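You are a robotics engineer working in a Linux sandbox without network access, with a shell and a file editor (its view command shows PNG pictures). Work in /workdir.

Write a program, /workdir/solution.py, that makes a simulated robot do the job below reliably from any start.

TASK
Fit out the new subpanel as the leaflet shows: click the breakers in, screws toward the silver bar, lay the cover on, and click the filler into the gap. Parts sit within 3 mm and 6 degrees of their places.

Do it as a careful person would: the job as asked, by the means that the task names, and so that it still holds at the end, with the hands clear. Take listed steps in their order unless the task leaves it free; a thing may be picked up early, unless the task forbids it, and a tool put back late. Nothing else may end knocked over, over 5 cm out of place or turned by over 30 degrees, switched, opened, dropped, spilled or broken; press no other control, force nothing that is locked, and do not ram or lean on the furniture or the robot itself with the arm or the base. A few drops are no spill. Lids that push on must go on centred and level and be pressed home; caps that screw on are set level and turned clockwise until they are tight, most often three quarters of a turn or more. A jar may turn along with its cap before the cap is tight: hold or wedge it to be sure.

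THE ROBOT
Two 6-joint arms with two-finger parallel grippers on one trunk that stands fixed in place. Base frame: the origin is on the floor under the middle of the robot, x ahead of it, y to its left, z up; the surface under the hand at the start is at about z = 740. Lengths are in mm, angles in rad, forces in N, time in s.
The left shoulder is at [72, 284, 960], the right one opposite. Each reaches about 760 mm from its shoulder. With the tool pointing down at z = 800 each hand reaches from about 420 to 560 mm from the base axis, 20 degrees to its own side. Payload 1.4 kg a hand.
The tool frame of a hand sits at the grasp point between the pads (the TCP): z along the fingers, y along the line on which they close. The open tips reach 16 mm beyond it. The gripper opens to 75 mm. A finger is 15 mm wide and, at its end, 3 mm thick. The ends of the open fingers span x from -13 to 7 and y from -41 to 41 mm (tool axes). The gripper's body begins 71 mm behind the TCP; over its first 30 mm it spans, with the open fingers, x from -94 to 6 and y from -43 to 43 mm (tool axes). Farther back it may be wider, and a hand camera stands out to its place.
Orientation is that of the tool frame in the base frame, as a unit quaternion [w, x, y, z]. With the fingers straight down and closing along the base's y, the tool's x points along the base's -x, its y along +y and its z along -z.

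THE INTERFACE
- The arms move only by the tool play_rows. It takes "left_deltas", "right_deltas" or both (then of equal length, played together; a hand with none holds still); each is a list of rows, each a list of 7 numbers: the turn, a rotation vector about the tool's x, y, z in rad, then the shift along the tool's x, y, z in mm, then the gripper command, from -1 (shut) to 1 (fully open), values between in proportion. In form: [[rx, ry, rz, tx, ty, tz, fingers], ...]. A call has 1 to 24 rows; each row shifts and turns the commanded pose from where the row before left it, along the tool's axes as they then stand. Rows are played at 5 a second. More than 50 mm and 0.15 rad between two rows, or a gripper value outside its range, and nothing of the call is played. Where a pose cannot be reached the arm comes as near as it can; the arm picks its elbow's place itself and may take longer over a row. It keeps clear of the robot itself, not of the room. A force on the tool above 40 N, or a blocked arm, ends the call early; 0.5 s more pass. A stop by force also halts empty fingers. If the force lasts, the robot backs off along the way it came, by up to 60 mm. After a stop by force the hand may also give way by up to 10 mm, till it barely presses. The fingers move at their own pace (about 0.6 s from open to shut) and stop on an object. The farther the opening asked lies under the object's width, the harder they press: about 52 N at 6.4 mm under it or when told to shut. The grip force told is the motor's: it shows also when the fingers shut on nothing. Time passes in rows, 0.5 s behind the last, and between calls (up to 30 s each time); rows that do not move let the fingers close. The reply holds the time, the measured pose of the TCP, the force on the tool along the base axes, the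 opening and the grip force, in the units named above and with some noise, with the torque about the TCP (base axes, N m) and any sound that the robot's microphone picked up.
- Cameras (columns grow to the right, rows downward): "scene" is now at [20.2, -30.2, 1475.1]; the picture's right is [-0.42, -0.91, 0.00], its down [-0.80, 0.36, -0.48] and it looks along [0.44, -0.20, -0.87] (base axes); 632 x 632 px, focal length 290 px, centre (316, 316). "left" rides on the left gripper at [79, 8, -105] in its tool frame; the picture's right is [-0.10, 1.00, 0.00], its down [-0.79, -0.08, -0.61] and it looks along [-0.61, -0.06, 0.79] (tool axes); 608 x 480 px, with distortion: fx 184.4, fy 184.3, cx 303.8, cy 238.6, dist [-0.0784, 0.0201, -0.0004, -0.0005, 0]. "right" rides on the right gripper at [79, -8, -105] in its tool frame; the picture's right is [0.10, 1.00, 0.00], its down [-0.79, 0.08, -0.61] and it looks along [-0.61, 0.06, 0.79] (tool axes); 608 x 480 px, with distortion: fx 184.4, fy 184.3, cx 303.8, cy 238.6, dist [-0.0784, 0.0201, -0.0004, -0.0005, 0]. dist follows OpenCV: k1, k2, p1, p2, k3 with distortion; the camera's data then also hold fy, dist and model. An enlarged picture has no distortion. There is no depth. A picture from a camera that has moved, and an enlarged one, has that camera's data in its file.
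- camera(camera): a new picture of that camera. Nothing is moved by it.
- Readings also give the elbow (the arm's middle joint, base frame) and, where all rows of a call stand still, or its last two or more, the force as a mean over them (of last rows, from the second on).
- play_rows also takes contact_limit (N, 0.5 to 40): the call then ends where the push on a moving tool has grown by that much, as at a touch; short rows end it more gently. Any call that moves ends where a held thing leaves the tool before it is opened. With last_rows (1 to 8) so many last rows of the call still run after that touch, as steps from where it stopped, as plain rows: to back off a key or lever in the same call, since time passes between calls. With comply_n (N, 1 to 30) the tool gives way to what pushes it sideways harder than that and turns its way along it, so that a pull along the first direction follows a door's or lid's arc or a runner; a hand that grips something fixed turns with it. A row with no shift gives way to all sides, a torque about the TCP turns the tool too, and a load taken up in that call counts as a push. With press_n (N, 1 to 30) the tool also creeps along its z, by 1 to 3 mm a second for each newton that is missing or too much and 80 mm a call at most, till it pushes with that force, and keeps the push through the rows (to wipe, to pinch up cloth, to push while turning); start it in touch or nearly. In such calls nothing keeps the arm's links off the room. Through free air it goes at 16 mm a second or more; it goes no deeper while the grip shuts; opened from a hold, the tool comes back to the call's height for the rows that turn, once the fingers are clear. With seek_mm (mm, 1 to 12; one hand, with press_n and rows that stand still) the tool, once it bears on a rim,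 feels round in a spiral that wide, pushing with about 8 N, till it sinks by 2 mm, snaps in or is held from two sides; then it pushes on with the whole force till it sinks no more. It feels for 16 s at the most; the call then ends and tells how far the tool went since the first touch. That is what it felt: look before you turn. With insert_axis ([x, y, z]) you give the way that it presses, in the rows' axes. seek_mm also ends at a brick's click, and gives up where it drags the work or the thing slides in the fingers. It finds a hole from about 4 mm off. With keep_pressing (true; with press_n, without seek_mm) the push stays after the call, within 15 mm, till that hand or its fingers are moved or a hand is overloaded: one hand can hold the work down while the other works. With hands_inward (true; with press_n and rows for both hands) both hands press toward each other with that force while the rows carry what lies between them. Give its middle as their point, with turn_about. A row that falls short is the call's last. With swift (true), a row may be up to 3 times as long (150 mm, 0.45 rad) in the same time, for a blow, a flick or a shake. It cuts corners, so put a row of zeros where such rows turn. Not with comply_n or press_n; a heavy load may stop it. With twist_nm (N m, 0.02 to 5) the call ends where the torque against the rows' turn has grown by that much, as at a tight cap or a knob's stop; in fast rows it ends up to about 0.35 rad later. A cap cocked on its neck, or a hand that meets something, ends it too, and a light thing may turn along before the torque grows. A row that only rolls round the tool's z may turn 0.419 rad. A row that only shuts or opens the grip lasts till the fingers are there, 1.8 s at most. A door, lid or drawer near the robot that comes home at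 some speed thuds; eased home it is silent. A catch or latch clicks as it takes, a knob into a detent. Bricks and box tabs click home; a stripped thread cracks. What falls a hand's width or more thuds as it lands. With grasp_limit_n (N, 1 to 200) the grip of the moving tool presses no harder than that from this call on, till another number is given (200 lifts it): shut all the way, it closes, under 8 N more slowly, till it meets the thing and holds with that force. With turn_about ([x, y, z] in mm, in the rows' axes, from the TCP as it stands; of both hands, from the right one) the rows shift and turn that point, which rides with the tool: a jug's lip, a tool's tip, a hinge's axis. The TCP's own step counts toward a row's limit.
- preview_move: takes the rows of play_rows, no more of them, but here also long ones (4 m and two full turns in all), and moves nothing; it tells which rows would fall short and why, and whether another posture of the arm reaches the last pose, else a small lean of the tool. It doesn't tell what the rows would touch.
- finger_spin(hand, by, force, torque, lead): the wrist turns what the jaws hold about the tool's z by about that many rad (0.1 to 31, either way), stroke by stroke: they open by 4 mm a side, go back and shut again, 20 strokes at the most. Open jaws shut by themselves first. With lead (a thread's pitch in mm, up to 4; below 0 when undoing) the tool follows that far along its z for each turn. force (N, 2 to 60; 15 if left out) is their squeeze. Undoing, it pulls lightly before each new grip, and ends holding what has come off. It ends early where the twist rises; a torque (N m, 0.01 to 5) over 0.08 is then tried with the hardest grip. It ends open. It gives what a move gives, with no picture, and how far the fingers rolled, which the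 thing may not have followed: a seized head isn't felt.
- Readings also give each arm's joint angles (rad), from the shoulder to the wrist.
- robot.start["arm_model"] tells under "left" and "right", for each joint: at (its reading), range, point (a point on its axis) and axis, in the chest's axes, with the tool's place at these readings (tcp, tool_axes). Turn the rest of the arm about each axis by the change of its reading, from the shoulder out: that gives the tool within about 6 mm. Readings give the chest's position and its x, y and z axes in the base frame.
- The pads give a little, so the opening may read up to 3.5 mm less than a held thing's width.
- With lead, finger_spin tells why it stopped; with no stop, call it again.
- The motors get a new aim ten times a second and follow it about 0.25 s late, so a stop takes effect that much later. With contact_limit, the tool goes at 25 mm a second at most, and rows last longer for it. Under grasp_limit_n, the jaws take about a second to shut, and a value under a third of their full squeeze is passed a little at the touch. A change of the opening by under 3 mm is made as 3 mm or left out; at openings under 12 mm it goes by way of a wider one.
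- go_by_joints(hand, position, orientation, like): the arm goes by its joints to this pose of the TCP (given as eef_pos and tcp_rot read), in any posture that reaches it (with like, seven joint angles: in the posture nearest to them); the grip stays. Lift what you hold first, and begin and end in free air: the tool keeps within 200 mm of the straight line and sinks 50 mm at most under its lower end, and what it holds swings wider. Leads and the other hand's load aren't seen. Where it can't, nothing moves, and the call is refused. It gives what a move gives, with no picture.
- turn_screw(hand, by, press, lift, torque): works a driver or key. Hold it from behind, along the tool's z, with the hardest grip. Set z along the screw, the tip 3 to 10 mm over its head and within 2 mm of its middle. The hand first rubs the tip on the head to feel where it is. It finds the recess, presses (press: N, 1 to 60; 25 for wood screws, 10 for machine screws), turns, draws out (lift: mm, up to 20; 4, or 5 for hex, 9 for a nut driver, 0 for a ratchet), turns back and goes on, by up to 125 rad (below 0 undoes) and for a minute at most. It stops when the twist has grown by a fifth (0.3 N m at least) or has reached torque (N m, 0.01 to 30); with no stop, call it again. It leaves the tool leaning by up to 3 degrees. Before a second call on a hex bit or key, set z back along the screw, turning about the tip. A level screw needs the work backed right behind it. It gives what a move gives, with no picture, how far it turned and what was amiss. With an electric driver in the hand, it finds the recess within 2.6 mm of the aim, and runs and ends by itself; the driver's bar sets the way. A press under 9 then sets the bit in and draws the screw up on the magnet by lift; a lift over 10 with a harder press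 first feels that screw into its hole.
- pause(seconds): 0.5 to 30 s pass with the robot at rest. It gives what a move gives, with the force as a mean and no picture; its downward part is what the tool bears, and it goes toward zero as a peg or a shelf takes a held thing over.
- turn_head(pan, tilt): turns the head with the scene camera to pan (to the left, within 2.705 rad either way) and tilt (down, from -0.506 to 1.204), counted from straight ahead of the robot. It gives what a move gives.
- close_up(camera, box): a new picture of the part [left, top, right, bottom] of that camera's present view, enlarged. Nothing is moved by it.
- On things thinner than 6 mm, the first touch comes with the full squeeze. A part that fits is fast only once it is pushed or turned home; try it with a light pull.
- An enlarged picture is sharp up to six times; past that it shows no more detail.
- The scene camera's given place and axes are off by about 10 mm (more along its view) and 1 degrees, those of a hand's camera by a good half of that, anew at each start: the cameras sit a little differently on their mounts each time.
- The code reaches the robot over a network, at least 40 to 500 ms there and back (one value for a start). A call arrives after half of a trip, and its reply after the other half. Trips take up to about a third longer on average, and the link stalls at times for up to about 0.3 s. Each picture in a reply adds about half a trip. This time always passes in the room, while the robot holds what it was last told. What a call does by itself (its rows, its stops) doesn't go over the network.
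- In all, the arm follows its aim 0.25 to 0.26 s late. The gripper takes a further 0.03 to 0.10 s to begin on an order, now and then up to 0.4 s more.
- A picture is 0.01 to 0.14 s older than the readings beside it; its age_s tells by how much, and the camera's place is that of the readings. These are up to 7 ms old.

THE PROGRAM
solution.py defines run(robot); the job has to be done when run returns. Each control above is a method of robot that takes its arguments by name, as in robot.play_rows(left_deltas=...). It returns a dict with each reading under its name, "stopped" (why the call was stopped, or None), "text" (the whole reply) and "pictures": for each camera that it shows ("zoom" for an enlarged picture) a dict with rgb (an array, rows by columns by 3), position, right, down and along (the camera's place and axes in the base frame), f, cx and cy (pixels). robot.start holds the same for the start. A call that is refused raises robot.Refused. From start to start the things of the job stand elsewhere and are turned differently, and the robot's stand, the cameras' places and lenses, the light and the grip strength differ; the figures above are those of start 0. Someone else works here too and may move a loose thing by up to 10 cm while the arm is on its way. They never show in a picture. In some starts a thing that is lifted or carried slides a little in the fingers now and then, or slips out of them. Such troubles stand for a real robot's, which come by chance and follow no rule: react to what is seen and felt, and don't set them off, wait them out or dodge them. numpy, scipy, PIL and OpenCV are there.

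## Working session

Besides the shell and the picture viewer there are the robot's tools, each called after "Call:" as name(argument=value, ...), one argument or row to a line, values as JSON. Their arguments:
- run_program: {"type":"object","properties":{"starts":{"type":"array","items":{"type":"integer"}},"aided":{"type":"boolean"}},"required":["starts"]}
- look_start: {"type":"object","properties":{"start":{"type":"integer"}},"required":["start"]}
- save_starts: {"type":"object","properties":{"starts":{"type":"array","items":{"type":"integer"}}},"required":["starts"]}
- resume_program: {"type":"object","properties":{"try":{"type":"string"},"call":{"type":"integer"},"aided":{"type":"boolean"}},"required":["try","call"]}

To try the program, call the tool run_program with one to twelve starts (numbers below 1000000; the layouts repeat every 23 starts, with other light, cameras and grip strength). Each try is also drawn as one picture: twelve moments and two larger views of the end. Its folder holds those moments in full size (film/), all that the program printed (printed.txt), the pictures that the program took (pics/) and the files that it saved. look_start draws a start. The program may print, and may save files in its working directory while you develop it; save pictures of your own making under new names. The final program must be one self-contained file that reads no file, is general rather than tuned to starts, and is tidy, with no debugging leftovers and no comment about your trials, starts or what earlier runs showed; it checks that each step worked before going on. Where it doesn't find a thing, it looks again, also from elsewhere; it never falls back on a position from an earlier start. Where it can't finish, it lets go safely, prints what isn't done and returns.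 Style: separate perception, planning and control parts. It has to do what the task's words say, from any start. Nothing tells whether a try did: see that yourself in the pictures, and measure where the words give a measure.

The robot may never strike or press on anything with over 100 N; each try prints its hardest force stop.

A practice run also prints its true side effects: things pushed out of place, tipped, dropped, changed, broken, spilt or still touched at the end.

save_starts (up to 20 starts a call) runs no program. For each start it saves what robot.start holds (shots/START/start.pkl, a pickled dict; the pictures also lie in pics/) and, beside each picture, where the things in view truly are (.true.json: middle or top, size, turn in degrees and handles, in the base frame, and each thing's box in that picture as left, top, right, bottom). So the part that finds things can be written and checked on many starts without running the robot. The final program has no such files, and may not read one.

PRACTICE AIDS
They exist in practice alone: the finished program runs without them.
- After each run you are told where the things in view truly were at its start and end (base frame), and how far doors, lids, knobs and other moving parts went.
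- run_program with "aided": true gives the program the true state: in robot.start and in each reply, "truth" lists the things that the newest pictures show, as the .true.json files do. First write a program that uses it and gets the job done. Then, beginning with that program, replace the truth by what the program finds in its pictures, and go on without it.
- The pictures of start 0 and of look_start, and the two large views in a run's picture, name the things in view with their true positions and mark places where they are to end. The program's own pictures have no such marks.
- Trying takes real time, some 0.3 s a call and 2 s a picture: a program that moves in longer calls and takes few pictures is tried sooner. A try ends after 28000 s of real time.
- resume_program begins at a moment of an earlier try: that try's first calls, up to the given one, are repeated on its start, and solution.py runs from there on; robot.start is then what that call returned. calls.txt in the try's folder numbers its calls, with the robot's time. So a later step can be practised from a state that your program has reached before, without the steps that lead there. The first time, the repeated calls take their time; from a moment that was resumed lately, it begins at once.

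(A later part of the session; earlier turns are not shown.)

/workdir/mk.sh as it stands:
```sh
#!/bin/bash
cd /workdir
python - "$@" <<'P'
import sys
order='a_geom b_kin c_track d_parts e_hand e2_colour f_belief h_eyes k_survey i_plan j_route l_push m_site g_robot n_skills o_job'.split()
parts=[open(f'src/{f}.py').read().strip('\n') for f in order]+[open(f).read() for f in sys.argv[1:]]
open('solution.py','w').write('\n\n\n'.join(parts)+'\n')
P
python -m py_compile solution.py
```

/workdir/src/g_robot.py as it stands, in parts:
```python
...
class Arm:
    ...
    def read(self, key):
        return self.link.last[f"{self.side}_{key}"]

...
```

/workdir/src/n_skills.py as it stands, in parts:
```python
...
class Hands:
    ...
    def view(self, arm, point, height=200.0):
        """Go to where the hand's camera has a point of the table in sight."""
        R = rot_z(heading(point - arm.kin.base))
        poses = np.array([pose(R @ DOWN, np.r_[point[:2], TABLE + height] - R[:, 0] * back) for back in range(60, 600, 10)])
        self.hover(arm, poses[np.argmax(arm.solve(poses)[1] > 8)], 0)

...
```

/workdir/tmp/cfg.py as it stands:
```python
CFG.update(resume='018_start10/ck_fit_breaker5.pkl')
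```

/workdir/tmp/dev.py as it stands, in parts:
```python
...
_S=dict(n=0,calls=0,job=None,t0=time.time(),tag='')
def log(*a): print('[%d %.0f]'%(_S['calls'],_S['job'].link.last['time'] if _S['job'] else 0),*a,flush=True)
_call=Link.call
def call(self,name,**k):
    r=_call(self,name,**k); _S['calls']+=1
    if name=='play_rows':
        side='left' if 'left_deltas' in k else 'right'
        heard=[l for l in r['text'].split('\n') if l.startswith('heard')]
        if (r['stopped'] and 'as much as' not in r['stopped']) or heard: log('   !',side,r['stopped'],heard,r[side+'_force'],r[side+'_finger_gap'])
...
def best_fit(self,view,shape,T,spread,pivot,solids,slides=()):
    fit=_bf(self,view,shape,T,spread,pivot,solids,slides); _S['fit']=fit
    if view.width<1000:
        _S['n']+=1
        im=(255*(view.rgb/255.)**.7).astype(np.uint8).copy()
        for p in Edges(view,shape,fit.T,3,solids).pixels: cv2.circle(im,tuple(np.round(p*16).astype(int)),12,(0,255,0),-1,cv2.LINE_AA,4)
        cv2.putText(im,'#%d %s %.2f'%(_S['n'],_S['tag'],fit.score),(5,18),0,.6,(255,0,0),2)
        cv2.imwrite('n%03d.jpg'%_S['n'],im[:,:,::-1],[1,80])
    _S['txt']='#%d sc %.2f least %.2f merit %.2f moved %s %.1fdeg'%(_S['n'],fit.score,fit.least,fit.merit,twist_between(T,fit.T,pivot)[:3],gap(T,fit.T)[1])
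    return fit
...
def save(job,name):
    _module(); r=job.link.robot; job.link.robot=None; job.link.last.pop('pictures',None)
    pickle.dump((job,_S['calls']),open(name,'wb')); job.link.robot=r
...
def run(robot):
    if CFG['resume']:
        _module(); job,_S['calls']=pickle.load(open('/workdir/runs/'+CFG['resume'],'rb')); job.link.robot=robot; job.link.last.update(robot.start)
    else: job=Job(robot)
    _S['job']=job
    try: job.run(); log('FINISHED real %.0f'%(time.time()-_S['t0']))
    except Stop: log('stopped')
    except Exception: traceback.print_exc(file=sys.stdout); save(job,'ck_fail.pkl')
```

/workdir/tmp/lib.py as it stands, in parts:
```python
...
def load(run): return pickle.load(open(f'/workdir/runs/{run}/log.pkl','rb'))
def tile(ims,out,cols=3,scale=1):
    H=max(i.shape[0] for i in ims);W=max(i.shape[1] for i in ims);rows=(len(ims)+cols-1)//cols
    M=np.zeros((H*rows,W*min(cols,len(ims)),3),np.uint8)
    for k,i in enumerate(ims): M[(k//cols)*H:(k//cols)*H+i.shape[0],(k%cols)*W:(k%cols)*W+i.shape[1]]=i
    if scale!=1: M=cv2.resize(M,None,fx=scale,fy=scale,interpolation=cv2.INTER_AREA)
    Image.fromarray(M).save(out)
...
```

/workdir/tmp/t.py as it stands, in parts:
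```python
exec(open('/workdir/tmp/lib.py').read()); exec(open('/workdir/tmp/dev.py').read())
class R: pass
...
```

View /workdir/tmp/a.png

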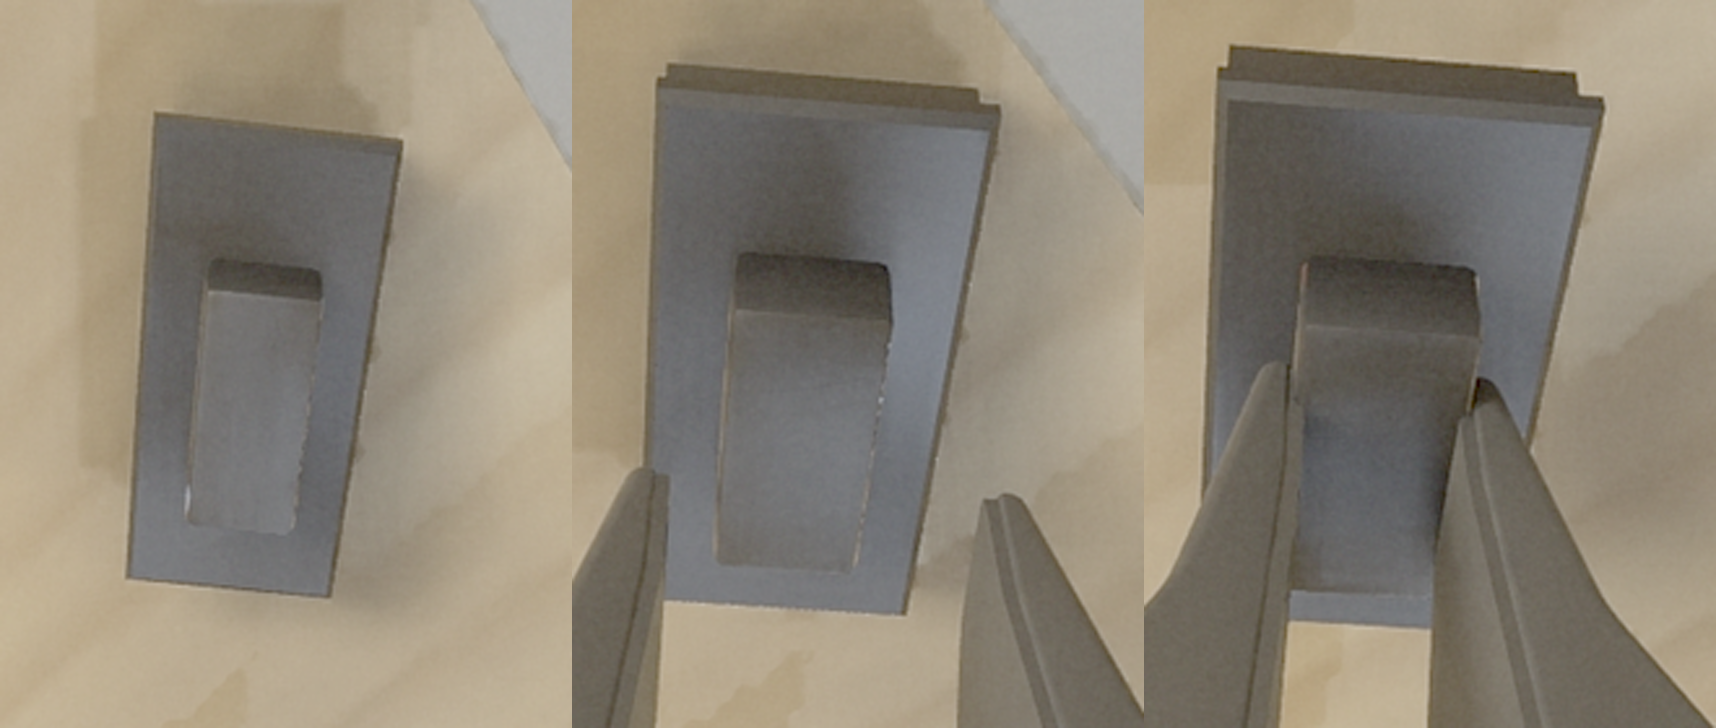

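```bash
cd /workdir; python - <<'E'
p='tmp/dev.py'; s=open(p).read()
s=s.replace("""    _S['txt']=""","""        if 'cover' in _S['tag'] or 'filler' in _S['tag'] or (_S['tag']=='panel' and _S['job'].site.cover not in _S['job'].site.things):
            pickle.dump(dict(jpg=cv2.imencode('.jpg',view.rgb,[1,95])[1],f=view.f,centre=view.centre,cam=view.T,tool=view.tool,T=fit.T,prior=T,spread=spread,pivot=pivot,solids=solids,tag=_S['tag'],score=fit.score),open('v%03d.pkl'%_S['n'],'wb'))
    _S['txt']=""")
s=s.replace("""    except Stop: log('stopped')""","""    except Stop: log('stopped')
    except GiveUp: log('GAVE UP'); save(job,'ck_fail.pkl')""")
s=s.replace("""def log(*a): print('[%d %.0f]'%(_S['calls'],_S['job'].link.last['time'] if _S['job'] else 0),*a,flush=True)""",
"""_F=[]
def log(*a):
    if not _F: _F.append(open('log.txt','w'))
    _print('[%d %.0f]'%(_S['calls'],_S['job'].link.last['time'] if _S['job'] else 0),*a,file=_F[0],flush=True)
import builtins
_print=builtins.print
def print(*a): log('PRINT',*a); _print('[%d]'%_S['calls'],*[str(x)[:110] for x in a])""")
s=s.replace("log('FINISHED real","print('FINISHED real").replace("log('GAVE UP')","print('GAVE UP')").replace("traceback.print_exc(file=sys.stdout);","log(traceback.format_exc()); _print(traceback.format_exc()[-500:]);")
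open(p,'w').write(s)
E
echo "" > tmp/cfg.py; ./mk.sh tmp/dev.py tmp/cfg.py
```

```text
(no output)
```

Call:
run_program(
  starts=[0,1,3,5],
  aided=true,
)

```text
start 0: the program ran to its end; ended at 853 s after 595 calls; force stops 0; side effects: none; picture: runs/020_start0/film.png
truly, at the start (base frame, mm): new subpanel middle [429.0, -278.0, 774.0], turned -6.0 degrees; subpanel cover middle [726.0, 78.0, 750.0], turned -5.0 degrees; double breaker middle [486.0, 134.0, 765.0], turned -97.0 degrees; twenty amp breaker middle [328.0, 104.0, 752.0], turned -103.0 degrees; fifteen amp breaker middle [582.0, -536.0, 752.0], turned 64.0 degrees; ground fault breaker middle [473.0, -8.0, 752.0], turned -87.0 degrees; twenty amp breaker middle [332.0, -65.0, 752.0], turned -158.0 degrees; fifteen amp breaker middle [617.0, -704.0, 752.0], turned -145.0 degrees; fifteen amp breaker middle [427.0, -566.0, 752.0], turned 78.0 degrees; twenty amp breaker middle [281.0, -635.0, 752.0], turned -108.0 degrees; filler plate middle [483.0, -796.0, 750.0], turned -177.0 degrees
truly, at the end (base frame, mm): new subpanel middle [429.0, -277.0, 774.0], turned -6.0 degrees; subpanel cover middle [726.0, 78.0, 750.0], turned -5.0 degrees; double breaker middle [329.0, -251.0, 794.0], turned -6.0 degrees; twenty amp breaker middle [367.0, -256.0, 794.0], turned -6.0 degrees; fifteen amp breaker middle [493.0, -270.0, 794.0], turned -6.0 degrees; ground fault breaker middle [418.0, -261.0, 794.0], turned -6.0 degrees; twenty amp breaker middle [332.0, -65.0, 752.0], turned -158.0 degrees; fifteen amp breaker middle [617.0, -704.0, 752.0], turned -145.0 degrees; fifteen amp breaker middle [392.0, -258.0, 794.0], turned -6.0 degrees; twenty amp breaker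 middle [443.0, -264.0, 794.0], turned -6.0 degrees; filler plate middle [483.0, -796.0, 750.0], turned -177.0 degrees; leaflet middle [808.0, -316.0, 873.0], turned -98.0 degrees
[481] Setback: the fingers do not get beside the fifteen
[505] Setback: the fingers do not get beside the fifteen
[528] Setback: the fingers do not get beside the fifteen
[549] Setback: the fingers do not get beside the fifteen
[572] Setback: the fingers do not get beside the fifteen
[595] Setback: the fingers do not get beside the fifteen
[595] GAVE UP

start 1: the program ran to its end; ended at 1023 s after 879 calls; force stops 2, the hardest at 40 N; side effects: sp socket4 is still touched; picture: runs/020_start1/film.png
truly, at the start (base frame, mm): new subpanel middle [586.0, -29.0, 774.0], turned 82.0 degrees; subpanel cover middle [743.0, 353.0, 750.0], turned -62.0 degrees; double breaker middle [358.0, 256.0, 765.0], turned -146.0 degrees; twenty amp breaker middle [486.0, 331.0, 752.0], turned 6.0 degrees; fifteen amp breaker middle [595.0, -497.0, 752.0], turned -126.0 degrees; ground fault breaker middle [414.0, 144.0, 752.0], turned -69.0 degrees; twenty amp breaker middle [378.0, 43.0, 752.0], turned 12.0 degrees; fifteen amp breaker middle [382.0, -92.0, 752.0], turned -11.0 degrees; fifteen amp breaker middle [456.0, -258.0, 752.0], turned 47.0 degrees; twenty amp breaker middle [405.0, -441.0, 752.0], turned 7.0 degrees; filler plate middle [557.0, -359.0, 750.0], turned 75.0 degrees
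truly, at the end (base frame, mm): new subpanel middle [551.0, 5.0, 774.0], turned 82.0 degrees; subpanel cover middle [743.0, 353.0, 750.0], turned -62.0 degrees; double breaker middle [358.0, 256.0, 765.0], turned -146.0 degrees; twenty amp breaker middle [486.0, 331.0, 752.0], turned 6.0 degrees; fifteen amp breaker middle [595.0, -497.0, 752.0], turned -126.0 degrees; ground fault breaker middle [309.0, -306.0, 778.0], turned 101.0 degrees; twenty amp breaker middle [555.0, 122.0, 878.0], turned 82.0 degrees; fifteen amp breaker middle [261.0, -165.0, 752.0], turned -132.0 degrees; fifteen amp breaker middle [456.0, -258.0, 752.0], turned 47.0 degrees; twenty amp breaker middle [405.0, -441.0, 752.0], turned 7.0 degrees; filler plate middle [557.0, -359.0, 750.0], turned 75.0 degrees; leaflet middle [844.0, -103.0, 873.0], turned -85.0 degrees
[360] Setback: the twenty does not go into its seat
[499] Setback: the twenty does not go into its seat
[586] Setback: right hand: stopped in row 1 (right hand): the force on the tool passed its limit at 40 N (the readings are fr
[650] Setback: the twenty does not go into its seat
[781] Setback: right hand: stopped in row 1 (right hand): the force on the tool passed its limit at 40 N (the readings are fr
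[879] Setback: the twenty does not go into its seat
[879] GAVE UP

start 3: the program ran to its end; ended at 1102 s after 851 calls; force stops 0; side effects: sp light5 is still touched; picture: runs/020_start3/film.png
truly, at the start (base frame, mm): new subpanel middle [591.0, -60.0, 774.0], turned -94.0 degrees; subpanel cover middle [789.0, 340.0, 750.0], turned 135.0 degrees; double breaker middle [403.0, 407.0, 765.0], turned -145.0 degrees; twenty amp breaker middle [534.0, 179.0, 752.0], turned -164.0 degrees; fifteen amp breaker middle [479.0, -284.0, 752.0], turned -146.0 degrees; ground fault breaker middle [316.0, 184.0, 752.0], turned 0.0 degrees; twenty amp breaker middle [470.0, 300.0, 752.0], turned -44.0 degrees; fifteen amp breaker middle [389.0, -416.0, 752.0], turned 133.0 degrees; fifteen amp breaker middle [535.0, -531.0, 752.0], turned 35.0 degrees; twenty amp breaker middle [611.0, -347.0, 752.0], turned 118.0 degrees; filler plate middle [433.0, -569.0, 750.0], turned -52.0 degrees
truly, at the end (base frame, mm): new subpanel middle [508.0, -52.0, 774.0], turned -95.0 degrees; subpanel cover middle [789.0, 340.0, 750.0], turned 135.0 degrees; double breaker middle [531.0, 48.0, 794.0], turned -94.0 degrees; twenty amp breaker middle [534.0, 179.0, 752.0], turned -164.0 degrees; fifteen amp breaker middle [479.0, -284.0, 752.0], turned -146.0 degrees; ground fault breaker middle [316.0, 184.0, 752.0], turned 0.0 degrees; twenty amp breaker middle [528.0, 10.0, 794.0], turned -95.0 degrees; fifteen amp breaker middle [528.0, -17.0, 873.0], turned -96.0 degrees; fifteen amp breaker middle [535.0, -531.0, 752.0], turned 35.0 degrees; twenty amp breaker middle [611.0, -347.0, 752.0], turned 118.0 degrees; filler plate middle [433.0,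 -569.0, 750.0], turned -52.0 degrees; leaflet middle [821.0, -147.0, 873.0], turned -90.0 degrees
[48] Setback: the panel is not where it was
[117] Setback: the fingers do not get beside the panel
[179] Setback: cannot make out how the double sits in the hand
[180] Setback: left hand: the held thing left the tool
[349] Setback: the twenty does not go into its seat
[457] Setback: right hand: the held thing left the tool
[563] Setback: the fifteen does not go into its seat
[638] Setback: the fifteen does not go into its seat
[709] Setback: the fifteen does not go into its seat
[779] Setback: the fifteen does not go into its seat
[851] Setback: the fifteen does not go into its seat
[851] GAVE UP

start 5: the program ran to its end; ended at 218 s after 129 calls; force stops 0; side effects: none; picture: runs/020_start5/film.png
truly, at the start (base frame, mm): new subpanel middle [455.0, -227.0, 774.0], turned -10.0 degrees; subpanel cover middle [776.0, 146.0, 750.0], turned -95.0 degrees; double breaker middle [496.0, 255.0, 765.0], turned 34.0 degrees; twenty amp breaker middle [514.0, -3.0, 752.0], turned -106.0 degrees; fifteen amp breaker middle [540.0, -665.0, 752.0], turned -44.0 degrees; ground fault breaker middle [521.0, 178.0, 752.0], turned -147.0 degrees; twenty amp breaker middle [379.0, 60.0, 752.0], turned 11.0 degrees; fifteen amp breaker middle [493.0, -554.0, 752.0], turned 151.0 degrees; fifteen amp breaker middle [394.0, -695.0, 752.0], turned -113.0 degrees; twenty amp breaker middle [488.0, -446.0, 752.0], turned 110.0 degrees; filler plate middle [723.0, -606.0, 750.0], turned -125.0 degrees
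truly, at the end (base frame, mm): new subpanel middle [455.0, -227.0, 774.0], turned -10.0 degrees; subpanel cover middle [776.0, 146.0, 750.0], turned -95.0 degrees; double breaker middle [496.0, 255.0, 765.0], turned 34.0 degrees; twenty amp breaker middle [514.0, -3.0, 752.0], turned -106.0 degrees; fifteen amp breaker middle [540.0, -665.0, 752.0], turned -44.0 degrees; ground fault breaker middle [521.0, 178.0, 752.0], turned -147.0 degrees; twenty amp breaker middle [379.0, 60.0, 752.0], turned 11.0 degrees; fifteen amp breaker middle [493.0, -554.0, 752.0], turned 151.0 degrees; fifteen amp breaker middle [394.0, -695.0, 752.0], turned -113.0 degrees; twenty amp breaker middle [488.0, -446.0, 752.0], turned 110.0 degrees; filler plate middle [723.0, -606.0, 750.0], turned -125.0 degrees; leaflet middle [837.0, -305.0, 873.0], turned -96.0 degrees
[40] Setback: the twenty is not where it was
[58] Setback: the twenty is not where it was
[76] Setback: the twenty is not where it was
[94] Setback: the twenty is not where it was
[111] Setback: the twenty is not where it was
[129] Setback: the twenty is not where it was
[129] GAVE UP
```

```bash
cd /workdir; cat > lg.sh <<'E'
#!/bin/bash
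# lg.sh run from to : log lines between calls
awk -v a=$2 -v b=$3 '{n=substr($1,2)+0; if($1 ~ /^\[/) on=(n>=a&&n<=b); if(on) print}' /workdir/runs/$1/log.txt | sed 's/  */ /g' | cut -c1-${4:-170}
E
chmod +x lg.sh; ./lg.sh 020_start5 12 58 330; echo; ./lg.sh 020_start0 455 505; grep -h "path end" runs/020*/log.txt | cut -c1-330 | head -20
```

```text
[12 9] look head panel #0 sc 0.75 least 0.66 merit 0.74 moved [-0.8 0.4 7.8] 1.1deg 
[12 9] look head cover #0 sc 0.64 least 0.60 merit 0.63 moved [ 0.3 0.1 -3.9] 0.2deg 
[12 9] look head fifteen #0 sc 0.82 least 0.79 merit 0.81 moved [ 0.6 -0.8 -1.6] 0.4deg sure 0.33 
[12 9] look head ground fault #0 sc 0.63 least 0.61 merit 0.63 moved [ 0.1 -0.9 0.2] 0.4deg sure 0.06 
[12 9] look head fifteen #0 sc 0.81 least 0.79 merit 0.81 moved [ 1.6 -1.7 -0.5] 0.3deg sure 0.34 
[12 9] look head fifteen #0 sc 0.80 least 0.78 merit 0.80 moved [ 1.7 -2.6 -0.3] 0.1deg sure 0.44 
[12 9] look head twenty #0 sc 0.67 least 0.65 merit 0.67 moved [ 0.1 -0.7 -0.1] 0.1deg sure 0.38 
[12 9] look head twenty #0 sc 0.71 least 0.68 merit 0.71 moved [ 1.3 -1.5 0.2] 0.2deg sure 0.19 
[12 9] look head twenty #0 sc 0.68 least 0.60 merit 0.68 moved [-0.3 -0.6 0. ] 0.1deg sure 0.14 
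[12 9] look head double #0 sc 0.82 least 0.80 merit 0.82 moved [-1. -0.9 -0.2] 0.2deg sure 0.23 
[12 9] look head filler #0 sc 0.72 least 0.61 merit 0.72 moved [-0.1 0.1 0. ] 0.3deg 
[12 9] survey [('lea', [855, -317]), ('pan', [451, -224]), ('cov', [781, 149]), ('fil', [720, -611]), ('dou', [498, 260]), ('twe', [513, 0]), ('fif', [532, -665]), ('gro', [544, 185]), ('twe', [482, -444]), ('fif', [486, -552]), ('fif', [385, -693]), ('twe', [377, 65])]
[16 41] mount left True [ 1.2 1.3 -1.9] 0.8
[17 41] look left panel #1 sc 0.72 least 0.67 merit 0.72 moved [ 3.7 -2.9 0.2] 2.6deg 
[18 44] path end error 10.6 mm 2.1 deg left [305.9 -48.7 939. ] [322.1 -39.5 940. ] [312.5 -41.8 936.2] 2 [0.93, 0.88, 0.72, 1.52, 1.56, 0.02] []
[21 46] look left panel #2 sc 0.70 least 0.66 merit 0.70 moved [-0.4 1.3 0.9] 0.4deg 
[23 48] look left panel #3 sc 0.70 least 0.68 merit 0.69 moved [-1.5 -1.1 -1.2] 0.2deg 
[28 61] mount right True [ 0.4 2.3 12.1] 0.4
[29 61] look right panel #4 sc 0.71 least 0.63 merit 0.69 moved [ 2.3 3.5 -0.4] 4.3deg 
[31 65] look right panel #5 sc 0.78 least 0.77 merit 0.77 moved [-1.3 -1. 0.2] 0.3deg 
[33 68] look right panel #6 sc 0.76 least 0.75 merit 0.76 moved [0.8 0.8 0.1] 0.4deg 
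[33 68] STEP move_panel real 75
[33 68] STEP fit_breaker10 real 76
[33 68] pick right twenty N+58/152 [ 484. -444.6 752.6]
[35 77] look right twenty #7 sc 0.66 least 0.63 merit 0.64 moved [ 1.7 3.4 -1.1] 1.5deg sure 0.39 col t0.1 f6.2 g5.3 d7.0 
[38 80] look right twenty #8 sc 0.00 least 0.00 merit 0.00 moved [-0. -0. -0.] 0.0deg sure 0.39 FAILED
[39 82] opening 58 -> 58.1 [0.4, 0.0, 0.6]
[40 84] PRINT Setback: the twenty is not where it was
[50 90] look head leaflet #8 sc 0.84 least 0.75 merit 0.83 moved [-0.6 10.6 -0.3] 0.3deg 
[50 90] look head panel #8 sc 0.75 least 0.66 merit 0.74 moved [-0.1 -0.1 0.5] 0.3deg 
[50 90] look head cover #8 sc 0.64 least 0.60 merit 0.64 moved [ 0.2 -0. -0.4] 0.3deg 
[50 90] look head filler #8 sc 0.71 least 0.61 merit 0.71 moved [ 0.2 -0.1 0. ] 0.1deg 
[50 90] look head double #8 sc 0.83 least 0.79 merit 0.82 moved [ 0.1 0. -0.1] 0.1deg sure 0.48 
[50 90] look head twenty #8 sc 0.68 least 0.65 merit 0.68 moved [ 0.1 0. -0. ] 0.1deg sure 0.76 
[50 90] look head fifteen #8 sc 0.82 least 0.80 merit 0.82 moved [ 0.3 -0.3 -0.4] 0.3deg sure 0.64 
[50 90] look head ground fault #8 sc 0.63 least 0.61 merit 0.63 moved [-0. 0.1 0.1] 0.2deg sure 0.13 
[50 90] look head twenty #8 sc 0.71 least 0.68 merit 0.70 moved [-0.8 -3.7 0.1] 0.6deg sure 0.57 
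[50 90] look head fifteen #8 sc 0.81 least 0.79 merit 0.81 moved [ 0.2 -0.2 -0.2] 0.2deg sure 0.68 
[50 90] look head fifteen #8 sc 0.80 least 0.78 merit 0.80 moved [ 0.1 -0.1 -0.2] 0.1deg sure 0.87 
[50 90] look head twenty #8 sc 0.62 least 0.52 merit 0.62 moved [ 0. 0. -0.] 0.0deg sure 0.28 
[50 90] survey [('lea', [855, -306]), ('pan', [452, -225]), ('cov', [779, 150]), ('fil', [724, -610]), ('dou', [495, 260]), ('twe', [512, 0]), ('fif', [537, -665]), ('gro', [542, 185]), ('twe', [485, -445]), ('fif', [490, -553]), ('fif', [390, -694]), ('twe', [375, 64])]
[50 90] pick right twenty N+58/152 [ 484.6 -444.5 752.6]
[53 104] look right twenty #9 sc 0.66 least 0.64 merit 0.65 moved [ 0.6 2. -0.3] 0.7deg sure 0.68 col t0.1 f6.1 g4.8 d7.0 
[56 107] look right twenty #10 sc 0.00 least 0.00 merit 0.00 moved [-0. -0. -0.] 0.0deg sure 0.68 FAILED
[57 109] opening 58 -> 58.1 [-0.1, 1.1, 1.3]
[58 111] PRINT Setback: the twenty is not where it was

[458 669] feel left 2.6 [0.5, 0.2, 1.4]
[458 669] lowered [0.7 0.3 2.6] [-0. -0.2 0.1] F [0.5, 0.2, 1.4]
[466 676] ! right None ['heard: snap'] [-2.3, -0.2, 19.8] 40.9
[467 677] pressed True [-0.3 -0.6 -1.4] [-0. -0.1 0.1] F [-5.5, -0.7, 0.5]
[468 680] opening 58 -> 58.1 [-0.3, 0.4, 0.8]
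[469 681] STEP fit_breaker9 real 525
[469 681] push right fifteen [ 608.4 -712. 752.6] -> [ 589.4 -711.4 752.6] at [ 4.5 38.2 -22.4]
[473 690] look right fifteen #101 sc 0.81 least 0.76 merit 0.80 moved [ 0.2 1.8 -1.1] 1.0deg sure 0.70 col t6.4 f0.7 g5.4 d4.1 
[475 691] look right fifteen #102 sc 0.78 least 0.74 merit 0.78 moved [ 0.1 -0.5 -0. ] 0.1deg sure 1.14 col t6.3 f1.0 g5.5 d4.4 
[480 698] feel left 11.0 [3.2, -3.6, -1.9]
[481 699] PRINT Setback: the fingers do not get beside the fifteen
[493 709] look head leaflet #102 sc 0.81 least 0.68 merit 0.81 moved [10.5 -5.7 -0.6] 1.8deg 
[493 709] look head panel #102 sc 0.73 least 0.72 merit 0.72 moved [ 1.3 -0.6 0.1] 0.4deg 
[493 709] look head cover #102 sc 0.67 least 0.66 merit 0.65 moved [ 0.3 0.1 -0.7] 0.6deg 
[493 709] look head filler #102 sc 0.68 least 0.66 merit 0.68 moved [ 0.1 0.1 -0.1] 0.2deg 
[493 709] look head fifteen #102 sc 0.81 least 0.74 merit 0.81 moved [ 0.2 -1.5 -0.2] 0.7deg sure 1.40 
[493 709] look head twenty #102 sc 0.71 least 0.68 merit 0.71 moved [ 0.1 -0. 0. ] 0.2deg sure 0.74 
[493 709] survey [('lea', [823, -328]), ('pan', [423, -283]), ('cov', [730, 74]), ('fil', [474, -804]), ('fif', [609, -712]), ('twe', [328, -68])]
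[493 709] push right fifteen [ 608.6 -711.7 752.6] -> [ 589.6 -711.2 752.6] at [ 4.5 38.2 -22.4]
[496 721] look right fifteen #103 sc 0.81 least 0.75 merit 0.80 moved [-1. 0.3 -0.4] 0.5deg sure 1.83 col t6.4 f0.7 g5.4 d4.1 
[498 723] look right fifteen #104 sc 0.79 least 0.75 merit 0.79 moved [-0.1 -0.8 1.1] 0.1deg sure 2.26 col t6.2 f1.0 g5.4 d4.4 
[504 730] feel left 17.4 [2.2, -2.5, -0.5]
[505 731] PRINT Setback: the fingers do not get beside the fifteen
[18 42]     path end error 35.8 mm 4.1 deg left [273.8 -75.2 938.4] [296.6 -60.4 940. ] [265.6 -77.7 935.7] 2 [1.05, 0.87, 0.74, 1.53, 1.57, -0.01] []
[22 46]     path end error 11.5 mm 1.4 deg left [303.5 -51.9 940. ] [303.5 -51.9 940. ] [294.1 -57.5 936.4] 1 [0.96, 0.87, 0.74, 1.53, 1.55, -0.03] []
[51 94]     path end error 20.9 mm 2.6 deg right [468.2 104.9 829.6] [ 283.4 -758.7  830.8] [ 290.8 -754.5  811.7] 26 [-0.8, 1.22, 0.89, 1.14, 2.31, -1.44] []
[12 32]     path end error 52.0 mm 6.4 deg left [ 124.9  541.1 1000.5] [419.8  64.3 940. ] [436.8 112.5 949.4] 22 [0.46, 0.83, 0.76, 1.54, 1.57, -0.01] []
[16 35]     path end error 20.3 mm 5.0 deg left [412.5  78.3 940. ] [412.5  78.3 940. ] [430.1  68.5 937.7] 1 [0.58, 0.88, 0.71, 1.53, 1.57, 0.0] []
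[20 37]     path end error 41.0 mm 6.9 deg left [430.4  87.7 938.4] [444.6 116.9 940. ] [424.6  81.2 936.9] 3 [0.56, 0.85, 0.77, 1.53, 1.57, 0.0] []
[31 54]     path end error 70.9 mm 9.7 deg right [ 456.9 -120.2  938.6] [427.5 -66.3 940. ] [ 460.4 -129.1  937.5] 3 [0.39, 0.86, 0.77, 1.53, 1.57, -0.0] []
[254 338]     path end error 118.6 mm 27.7 deg left [298.8 109.8 827.9] [ 101.6  536.3 1000. ] [  87.2  494.6 1110.1] 35 [-1.3, -0.42, 1.63, 1.53, 1.61, -0.02] []
[362 462]     path end error 9.3 mm 1.2 deg right [568.4  65.8 906.2] [ 101.6 -536.5 1000. ] [ 104.7 -539.5  991.8] 22 [-1.42, 0.09, 1.68, 1.38, 1.54, -0.02] []
[501 613]     path end error 8.6 mm 1.1 deg right [573.1  70.6 896.1] [ 101.6 -536.5 1000. ] [ 103.9 -537.6  991.8] 22 [-1.42, 0.08, 1.68, 1.39, 1.54, -0.02] []
[783 919]     path end error 8.4 mm 1.1 deg right [589.5  70.4 897.4] [ 101.6 -536.5 1000. ] [ 103.9 -538.2  992.2] 22 [-1.43, 0.08, 1.68, 1.38, 1.54, -0.02] ['stops so far: 2, the hardest at 40 N']
[12 34]     path end error 11.3 mm 1.6 deg left [ 126.5  541.7 1001.7] [404.1  44.7 940. ] [408.3  54.4 944. ] 23 [0.61, 0.86, 0.72, 1.54, 1.56, -0.0] []
[16 37]     path end error 9.1 mm 4.1 deg left [408.5  53.3 938.9] [408.1  58.3 940. ] [408.4  50.1 936.1] 2 [0.63, 0.87, 0.73, 1.52, 1.57, 0.0] []
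[20 40]     path end error 33.8 mm 5.7 deg left [418.   74.6 938.4] [428.   98.5 940. ] [413.5  68.2 935.8] 2 [0.59, 0.87, 0.74, 1.54, 1.56, 0.0] []
[208 299]     path end error 10.3 mm 2.7 deg left [330.1 396.9 842.7] [516.7  46.7 908.6] [512.1  50.9 900.4] 36 [0.25, 1.02, 0.82, 1.26, 1.0, 1.76] []
[351 491]     path end error 8.3 mm 1.1 deg right [528.8 -46.1 907. ] [ 101.8 -536.4 1000. ] [ 106.5 -539.1  993.7] 20 [-1.36, 0.07, 1.69, 1.38, 1.57, 0.1] []
[18 44]     path end error 10.6 mm 2.1 deg left [305.9 -48.7 939. ] [322.1 -39.5 940. ] [312.5 -41.8 936.2] 2 [0.93, 0.88, 0.72, 1.52, 1.56, 0.02] []
```

```bash
cd /workdir; python - <<'E'
exec(open('/workdir/tmp/lib.py').read())
s=pickle.load(open('/workdir/shots/0/start.pkl','rb')); print(np.array(s['arm_model']['left']['range']).round(2).tolist())
ims=[np.array(Image.open(f'/workdir/runs/{r}/n{n:03d}.jpg')) for r,n in (('020_start5',7),('020_start5',8),('020_start0',101),('020_start0',102))]
tile(ims,'/workdir/tmp/a.png',2)
E
./lg.sh 020_start1 36 362 | grep -v "look\|inhand\|opening" 
```

```text
[[-2.58, 3.02], [-1.54, 2.06], [0.0, 0.0], [0.03, 3.05], [-1.54, 1.54], [0.03, 3.11], [-2.06, 2.06]]
[47 71] set_down right [ 315. -287.5 777.5] up
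[54 84] feel left -0.6 [-3.1, 0.3, 8.0]
[57 88] pick left twenty H/135 [387. 53.3 752.6]
[63 111] pick left twenty H/254 [390.2 53.1 752.6]
[78 124] set_down left [315. 432.5 752.6] lie
[83 133] feel left 0.0 [1.3, -0.1, -1.0]
[86 136] pick right fifteen H/133 [391.1 -81.5 752.6]
[101 159] set_down right [ 270. -152.5 752.6] lie
[106 168] feel left 0.8 [2.5, 0.3, 1.2]
[109 171] push right panel [595.7 -19.2 774.5] -> [522.4 15.1 774.5] at [45.7 85.9 59. ]
[118 182] feel left 0.5 [-0.4, 0.7, 2.0]
[122 188] pushed to [553.3 9.7 774.5] 82
[122 188] push right panel [553.3 9.7 774.5] -> [521.1 14.5 774.5] at [ 6.9 87.7 58.8]
[131 198] feel left 1.5 [-0.3, 0.1, 0.9]
[136 202] pushed to [547. 4.8 774.5] 83
[136 202] push right panel [547. 4.8 774.5] -> [515.3 8.7 774.5] at [-14.4 87.3 58.8]
[146 212] feel left 0.9 [-6.1, -3.7, 0.9]
[150 216] pushed to [539.7 5.5 774.5] 83
[150 216] push right panel [539.7 5.5 774.5] -> [523.6 7.6 774.5] at [ 6.9 87.7 58.8]
[157 224] feel left -0.9 [-0.8, 0.5, 1.4]
[163 229] pushed to [538.7 5.7 774.5] 83
[163 229] push right panel [538.7 5.7 774.5] -> [522.6 7.7 774.5] at [ 6.9 87.7 58.8]
[171 237] feel left 1.5 [-6.6, -3.5, 0.8]
[177 242] pushed to [538.4 4.6 774.5] 83
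[177 242] push right panel [538.4 4.6 774.5] -> [523.8 11.5 774.5] at [21.1 87.7 58.8]
[183 250] feel left 0.8 [1.2, 0.1, 1.1]
[187 253] pushed to [537.4 5.8 774.5] 83
[187 253] push right panel [537.4 5.8 774.5] -> [521.2 7.9 774.5] at [ 6.9 87.7 58.8]
[196 262] feel left -0.9 [7.0, 2.4, -0.9]
[202 267] pushed to [537. 4.8 774.5] 83
[202 267] push right panel [537. 4.8 774.5] -> [522.4 11.7 774.5] at [21.1 87.7 58.8]
[209 275] feel left 0.4 [-0.5, 0.4, 2.4]
[213 278] pushed to [536.1 5.9 774.5] 83
[213 278] push right panel [536.1 5.9 774.5] -> [520. 8. 774.5] at [ 6.9 87.7 58.8]
[220 285] feel left -0.1 [-0.7, -0.2, 1.0]
[224 289] pushed to [535.7 4.9 774.5] 83
[224 289] STEP fit_breaker10 real 236
[224 289] pick left twenty N+66/146 [310.6 433.5 752.6]
[242 313] set_down left [315. 72.5 777.5] up
[249 326] feel left -6.0 [-0.7, 1.8, 4.8]
[252 328] pick right twenty N-58/130 [317.5 68.5 777.5]
[254 338] path end error 118.6 mm 27.7 deg left [298.8 109.8 827.9] [ 101.6 536.3 1000. ] [ 87.2 494.6 1110.1] 35 [-1.3, -0.42, 1.63, 1.53, 1.61, -0.02] []
[266 358] install right twenty N-58/130
[274 370] feel left 2.1 [0.2, 0.0, 0.1]
[276 371] rel [ 0.4 -0.6 42.8] [-0.2 0.6 -0. ]
[280 376] feel left 2.0 [-0.7, -0.6, 0.1]
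[282 376] rel [ 0.8 0.3 14.5] [-0.2 -1.4 0.3]
[285 380] feel left 1.1 [-10.0, -5.4, 2.1]
[285 380] lowered [1.1 1. 1.1] [ 0.3 -0.3 0.6] F [-10.0, -5.4, 2.1]
[305 396] pressed False [14.9 0.6 -3. ] [ 0.4 -3.7 1.1] F [1.2, 0.6, 5.1]
[312 405] feel left 2.6 [0.3, -0.4, -0.1]
[314 406] rel [-0.1 0.6 43.1] [ 0.2 0.9 -0.2]
[318 411] feel left 2.9 [-0.9, 0.1, 1.2]
[320 412] rel [-0.1 0.7 15.7] [ 0.3 0.6 -0.1]
[324 416] feel left 2.5 [1.6, 0.4, -0.5]
[324 416] lowered [0.2 0.5 2.5] [ 0.2 0. -0. ] F [1.6, 0.4, -0.5]
[344 432] pressed False [12.3 0.4 -2.7] [-0.1 -3.4 1.4] F [-0.5, -0.2, 3.3]
[352 442] feel left -0.8 [-5.6, -4.0, 1.0]
[354 443] rel [-1.3 -1.1 42.5] [-0.1 0.6 -0.3]
[357 447] feel left -0.6 [-4.4, -1.7, -0.9]
[358 447] rel [ 0. 0.5 16.2] [0.1 0.1 0. ]
[359 449] feel left 5.1 [-6.3, -4.6, 4.9]
[359 449] lowered [2. 1.3 5.2] [ 0.5 -0.5 0.7] F [-6.3, -4.6, 4.9]
[360 452] PRINT Setback: the twenty does not go into its seat
[362 462] path end error 9.3 mm 1.2 deg right [568.4 65.8 906.2] [ 101.6 -536.5 1000. ] [ 104.7 -539.5 991.8] 22 [-1.42, 0.09, 1.68, 1.38, 1.54, -0.02] []
```

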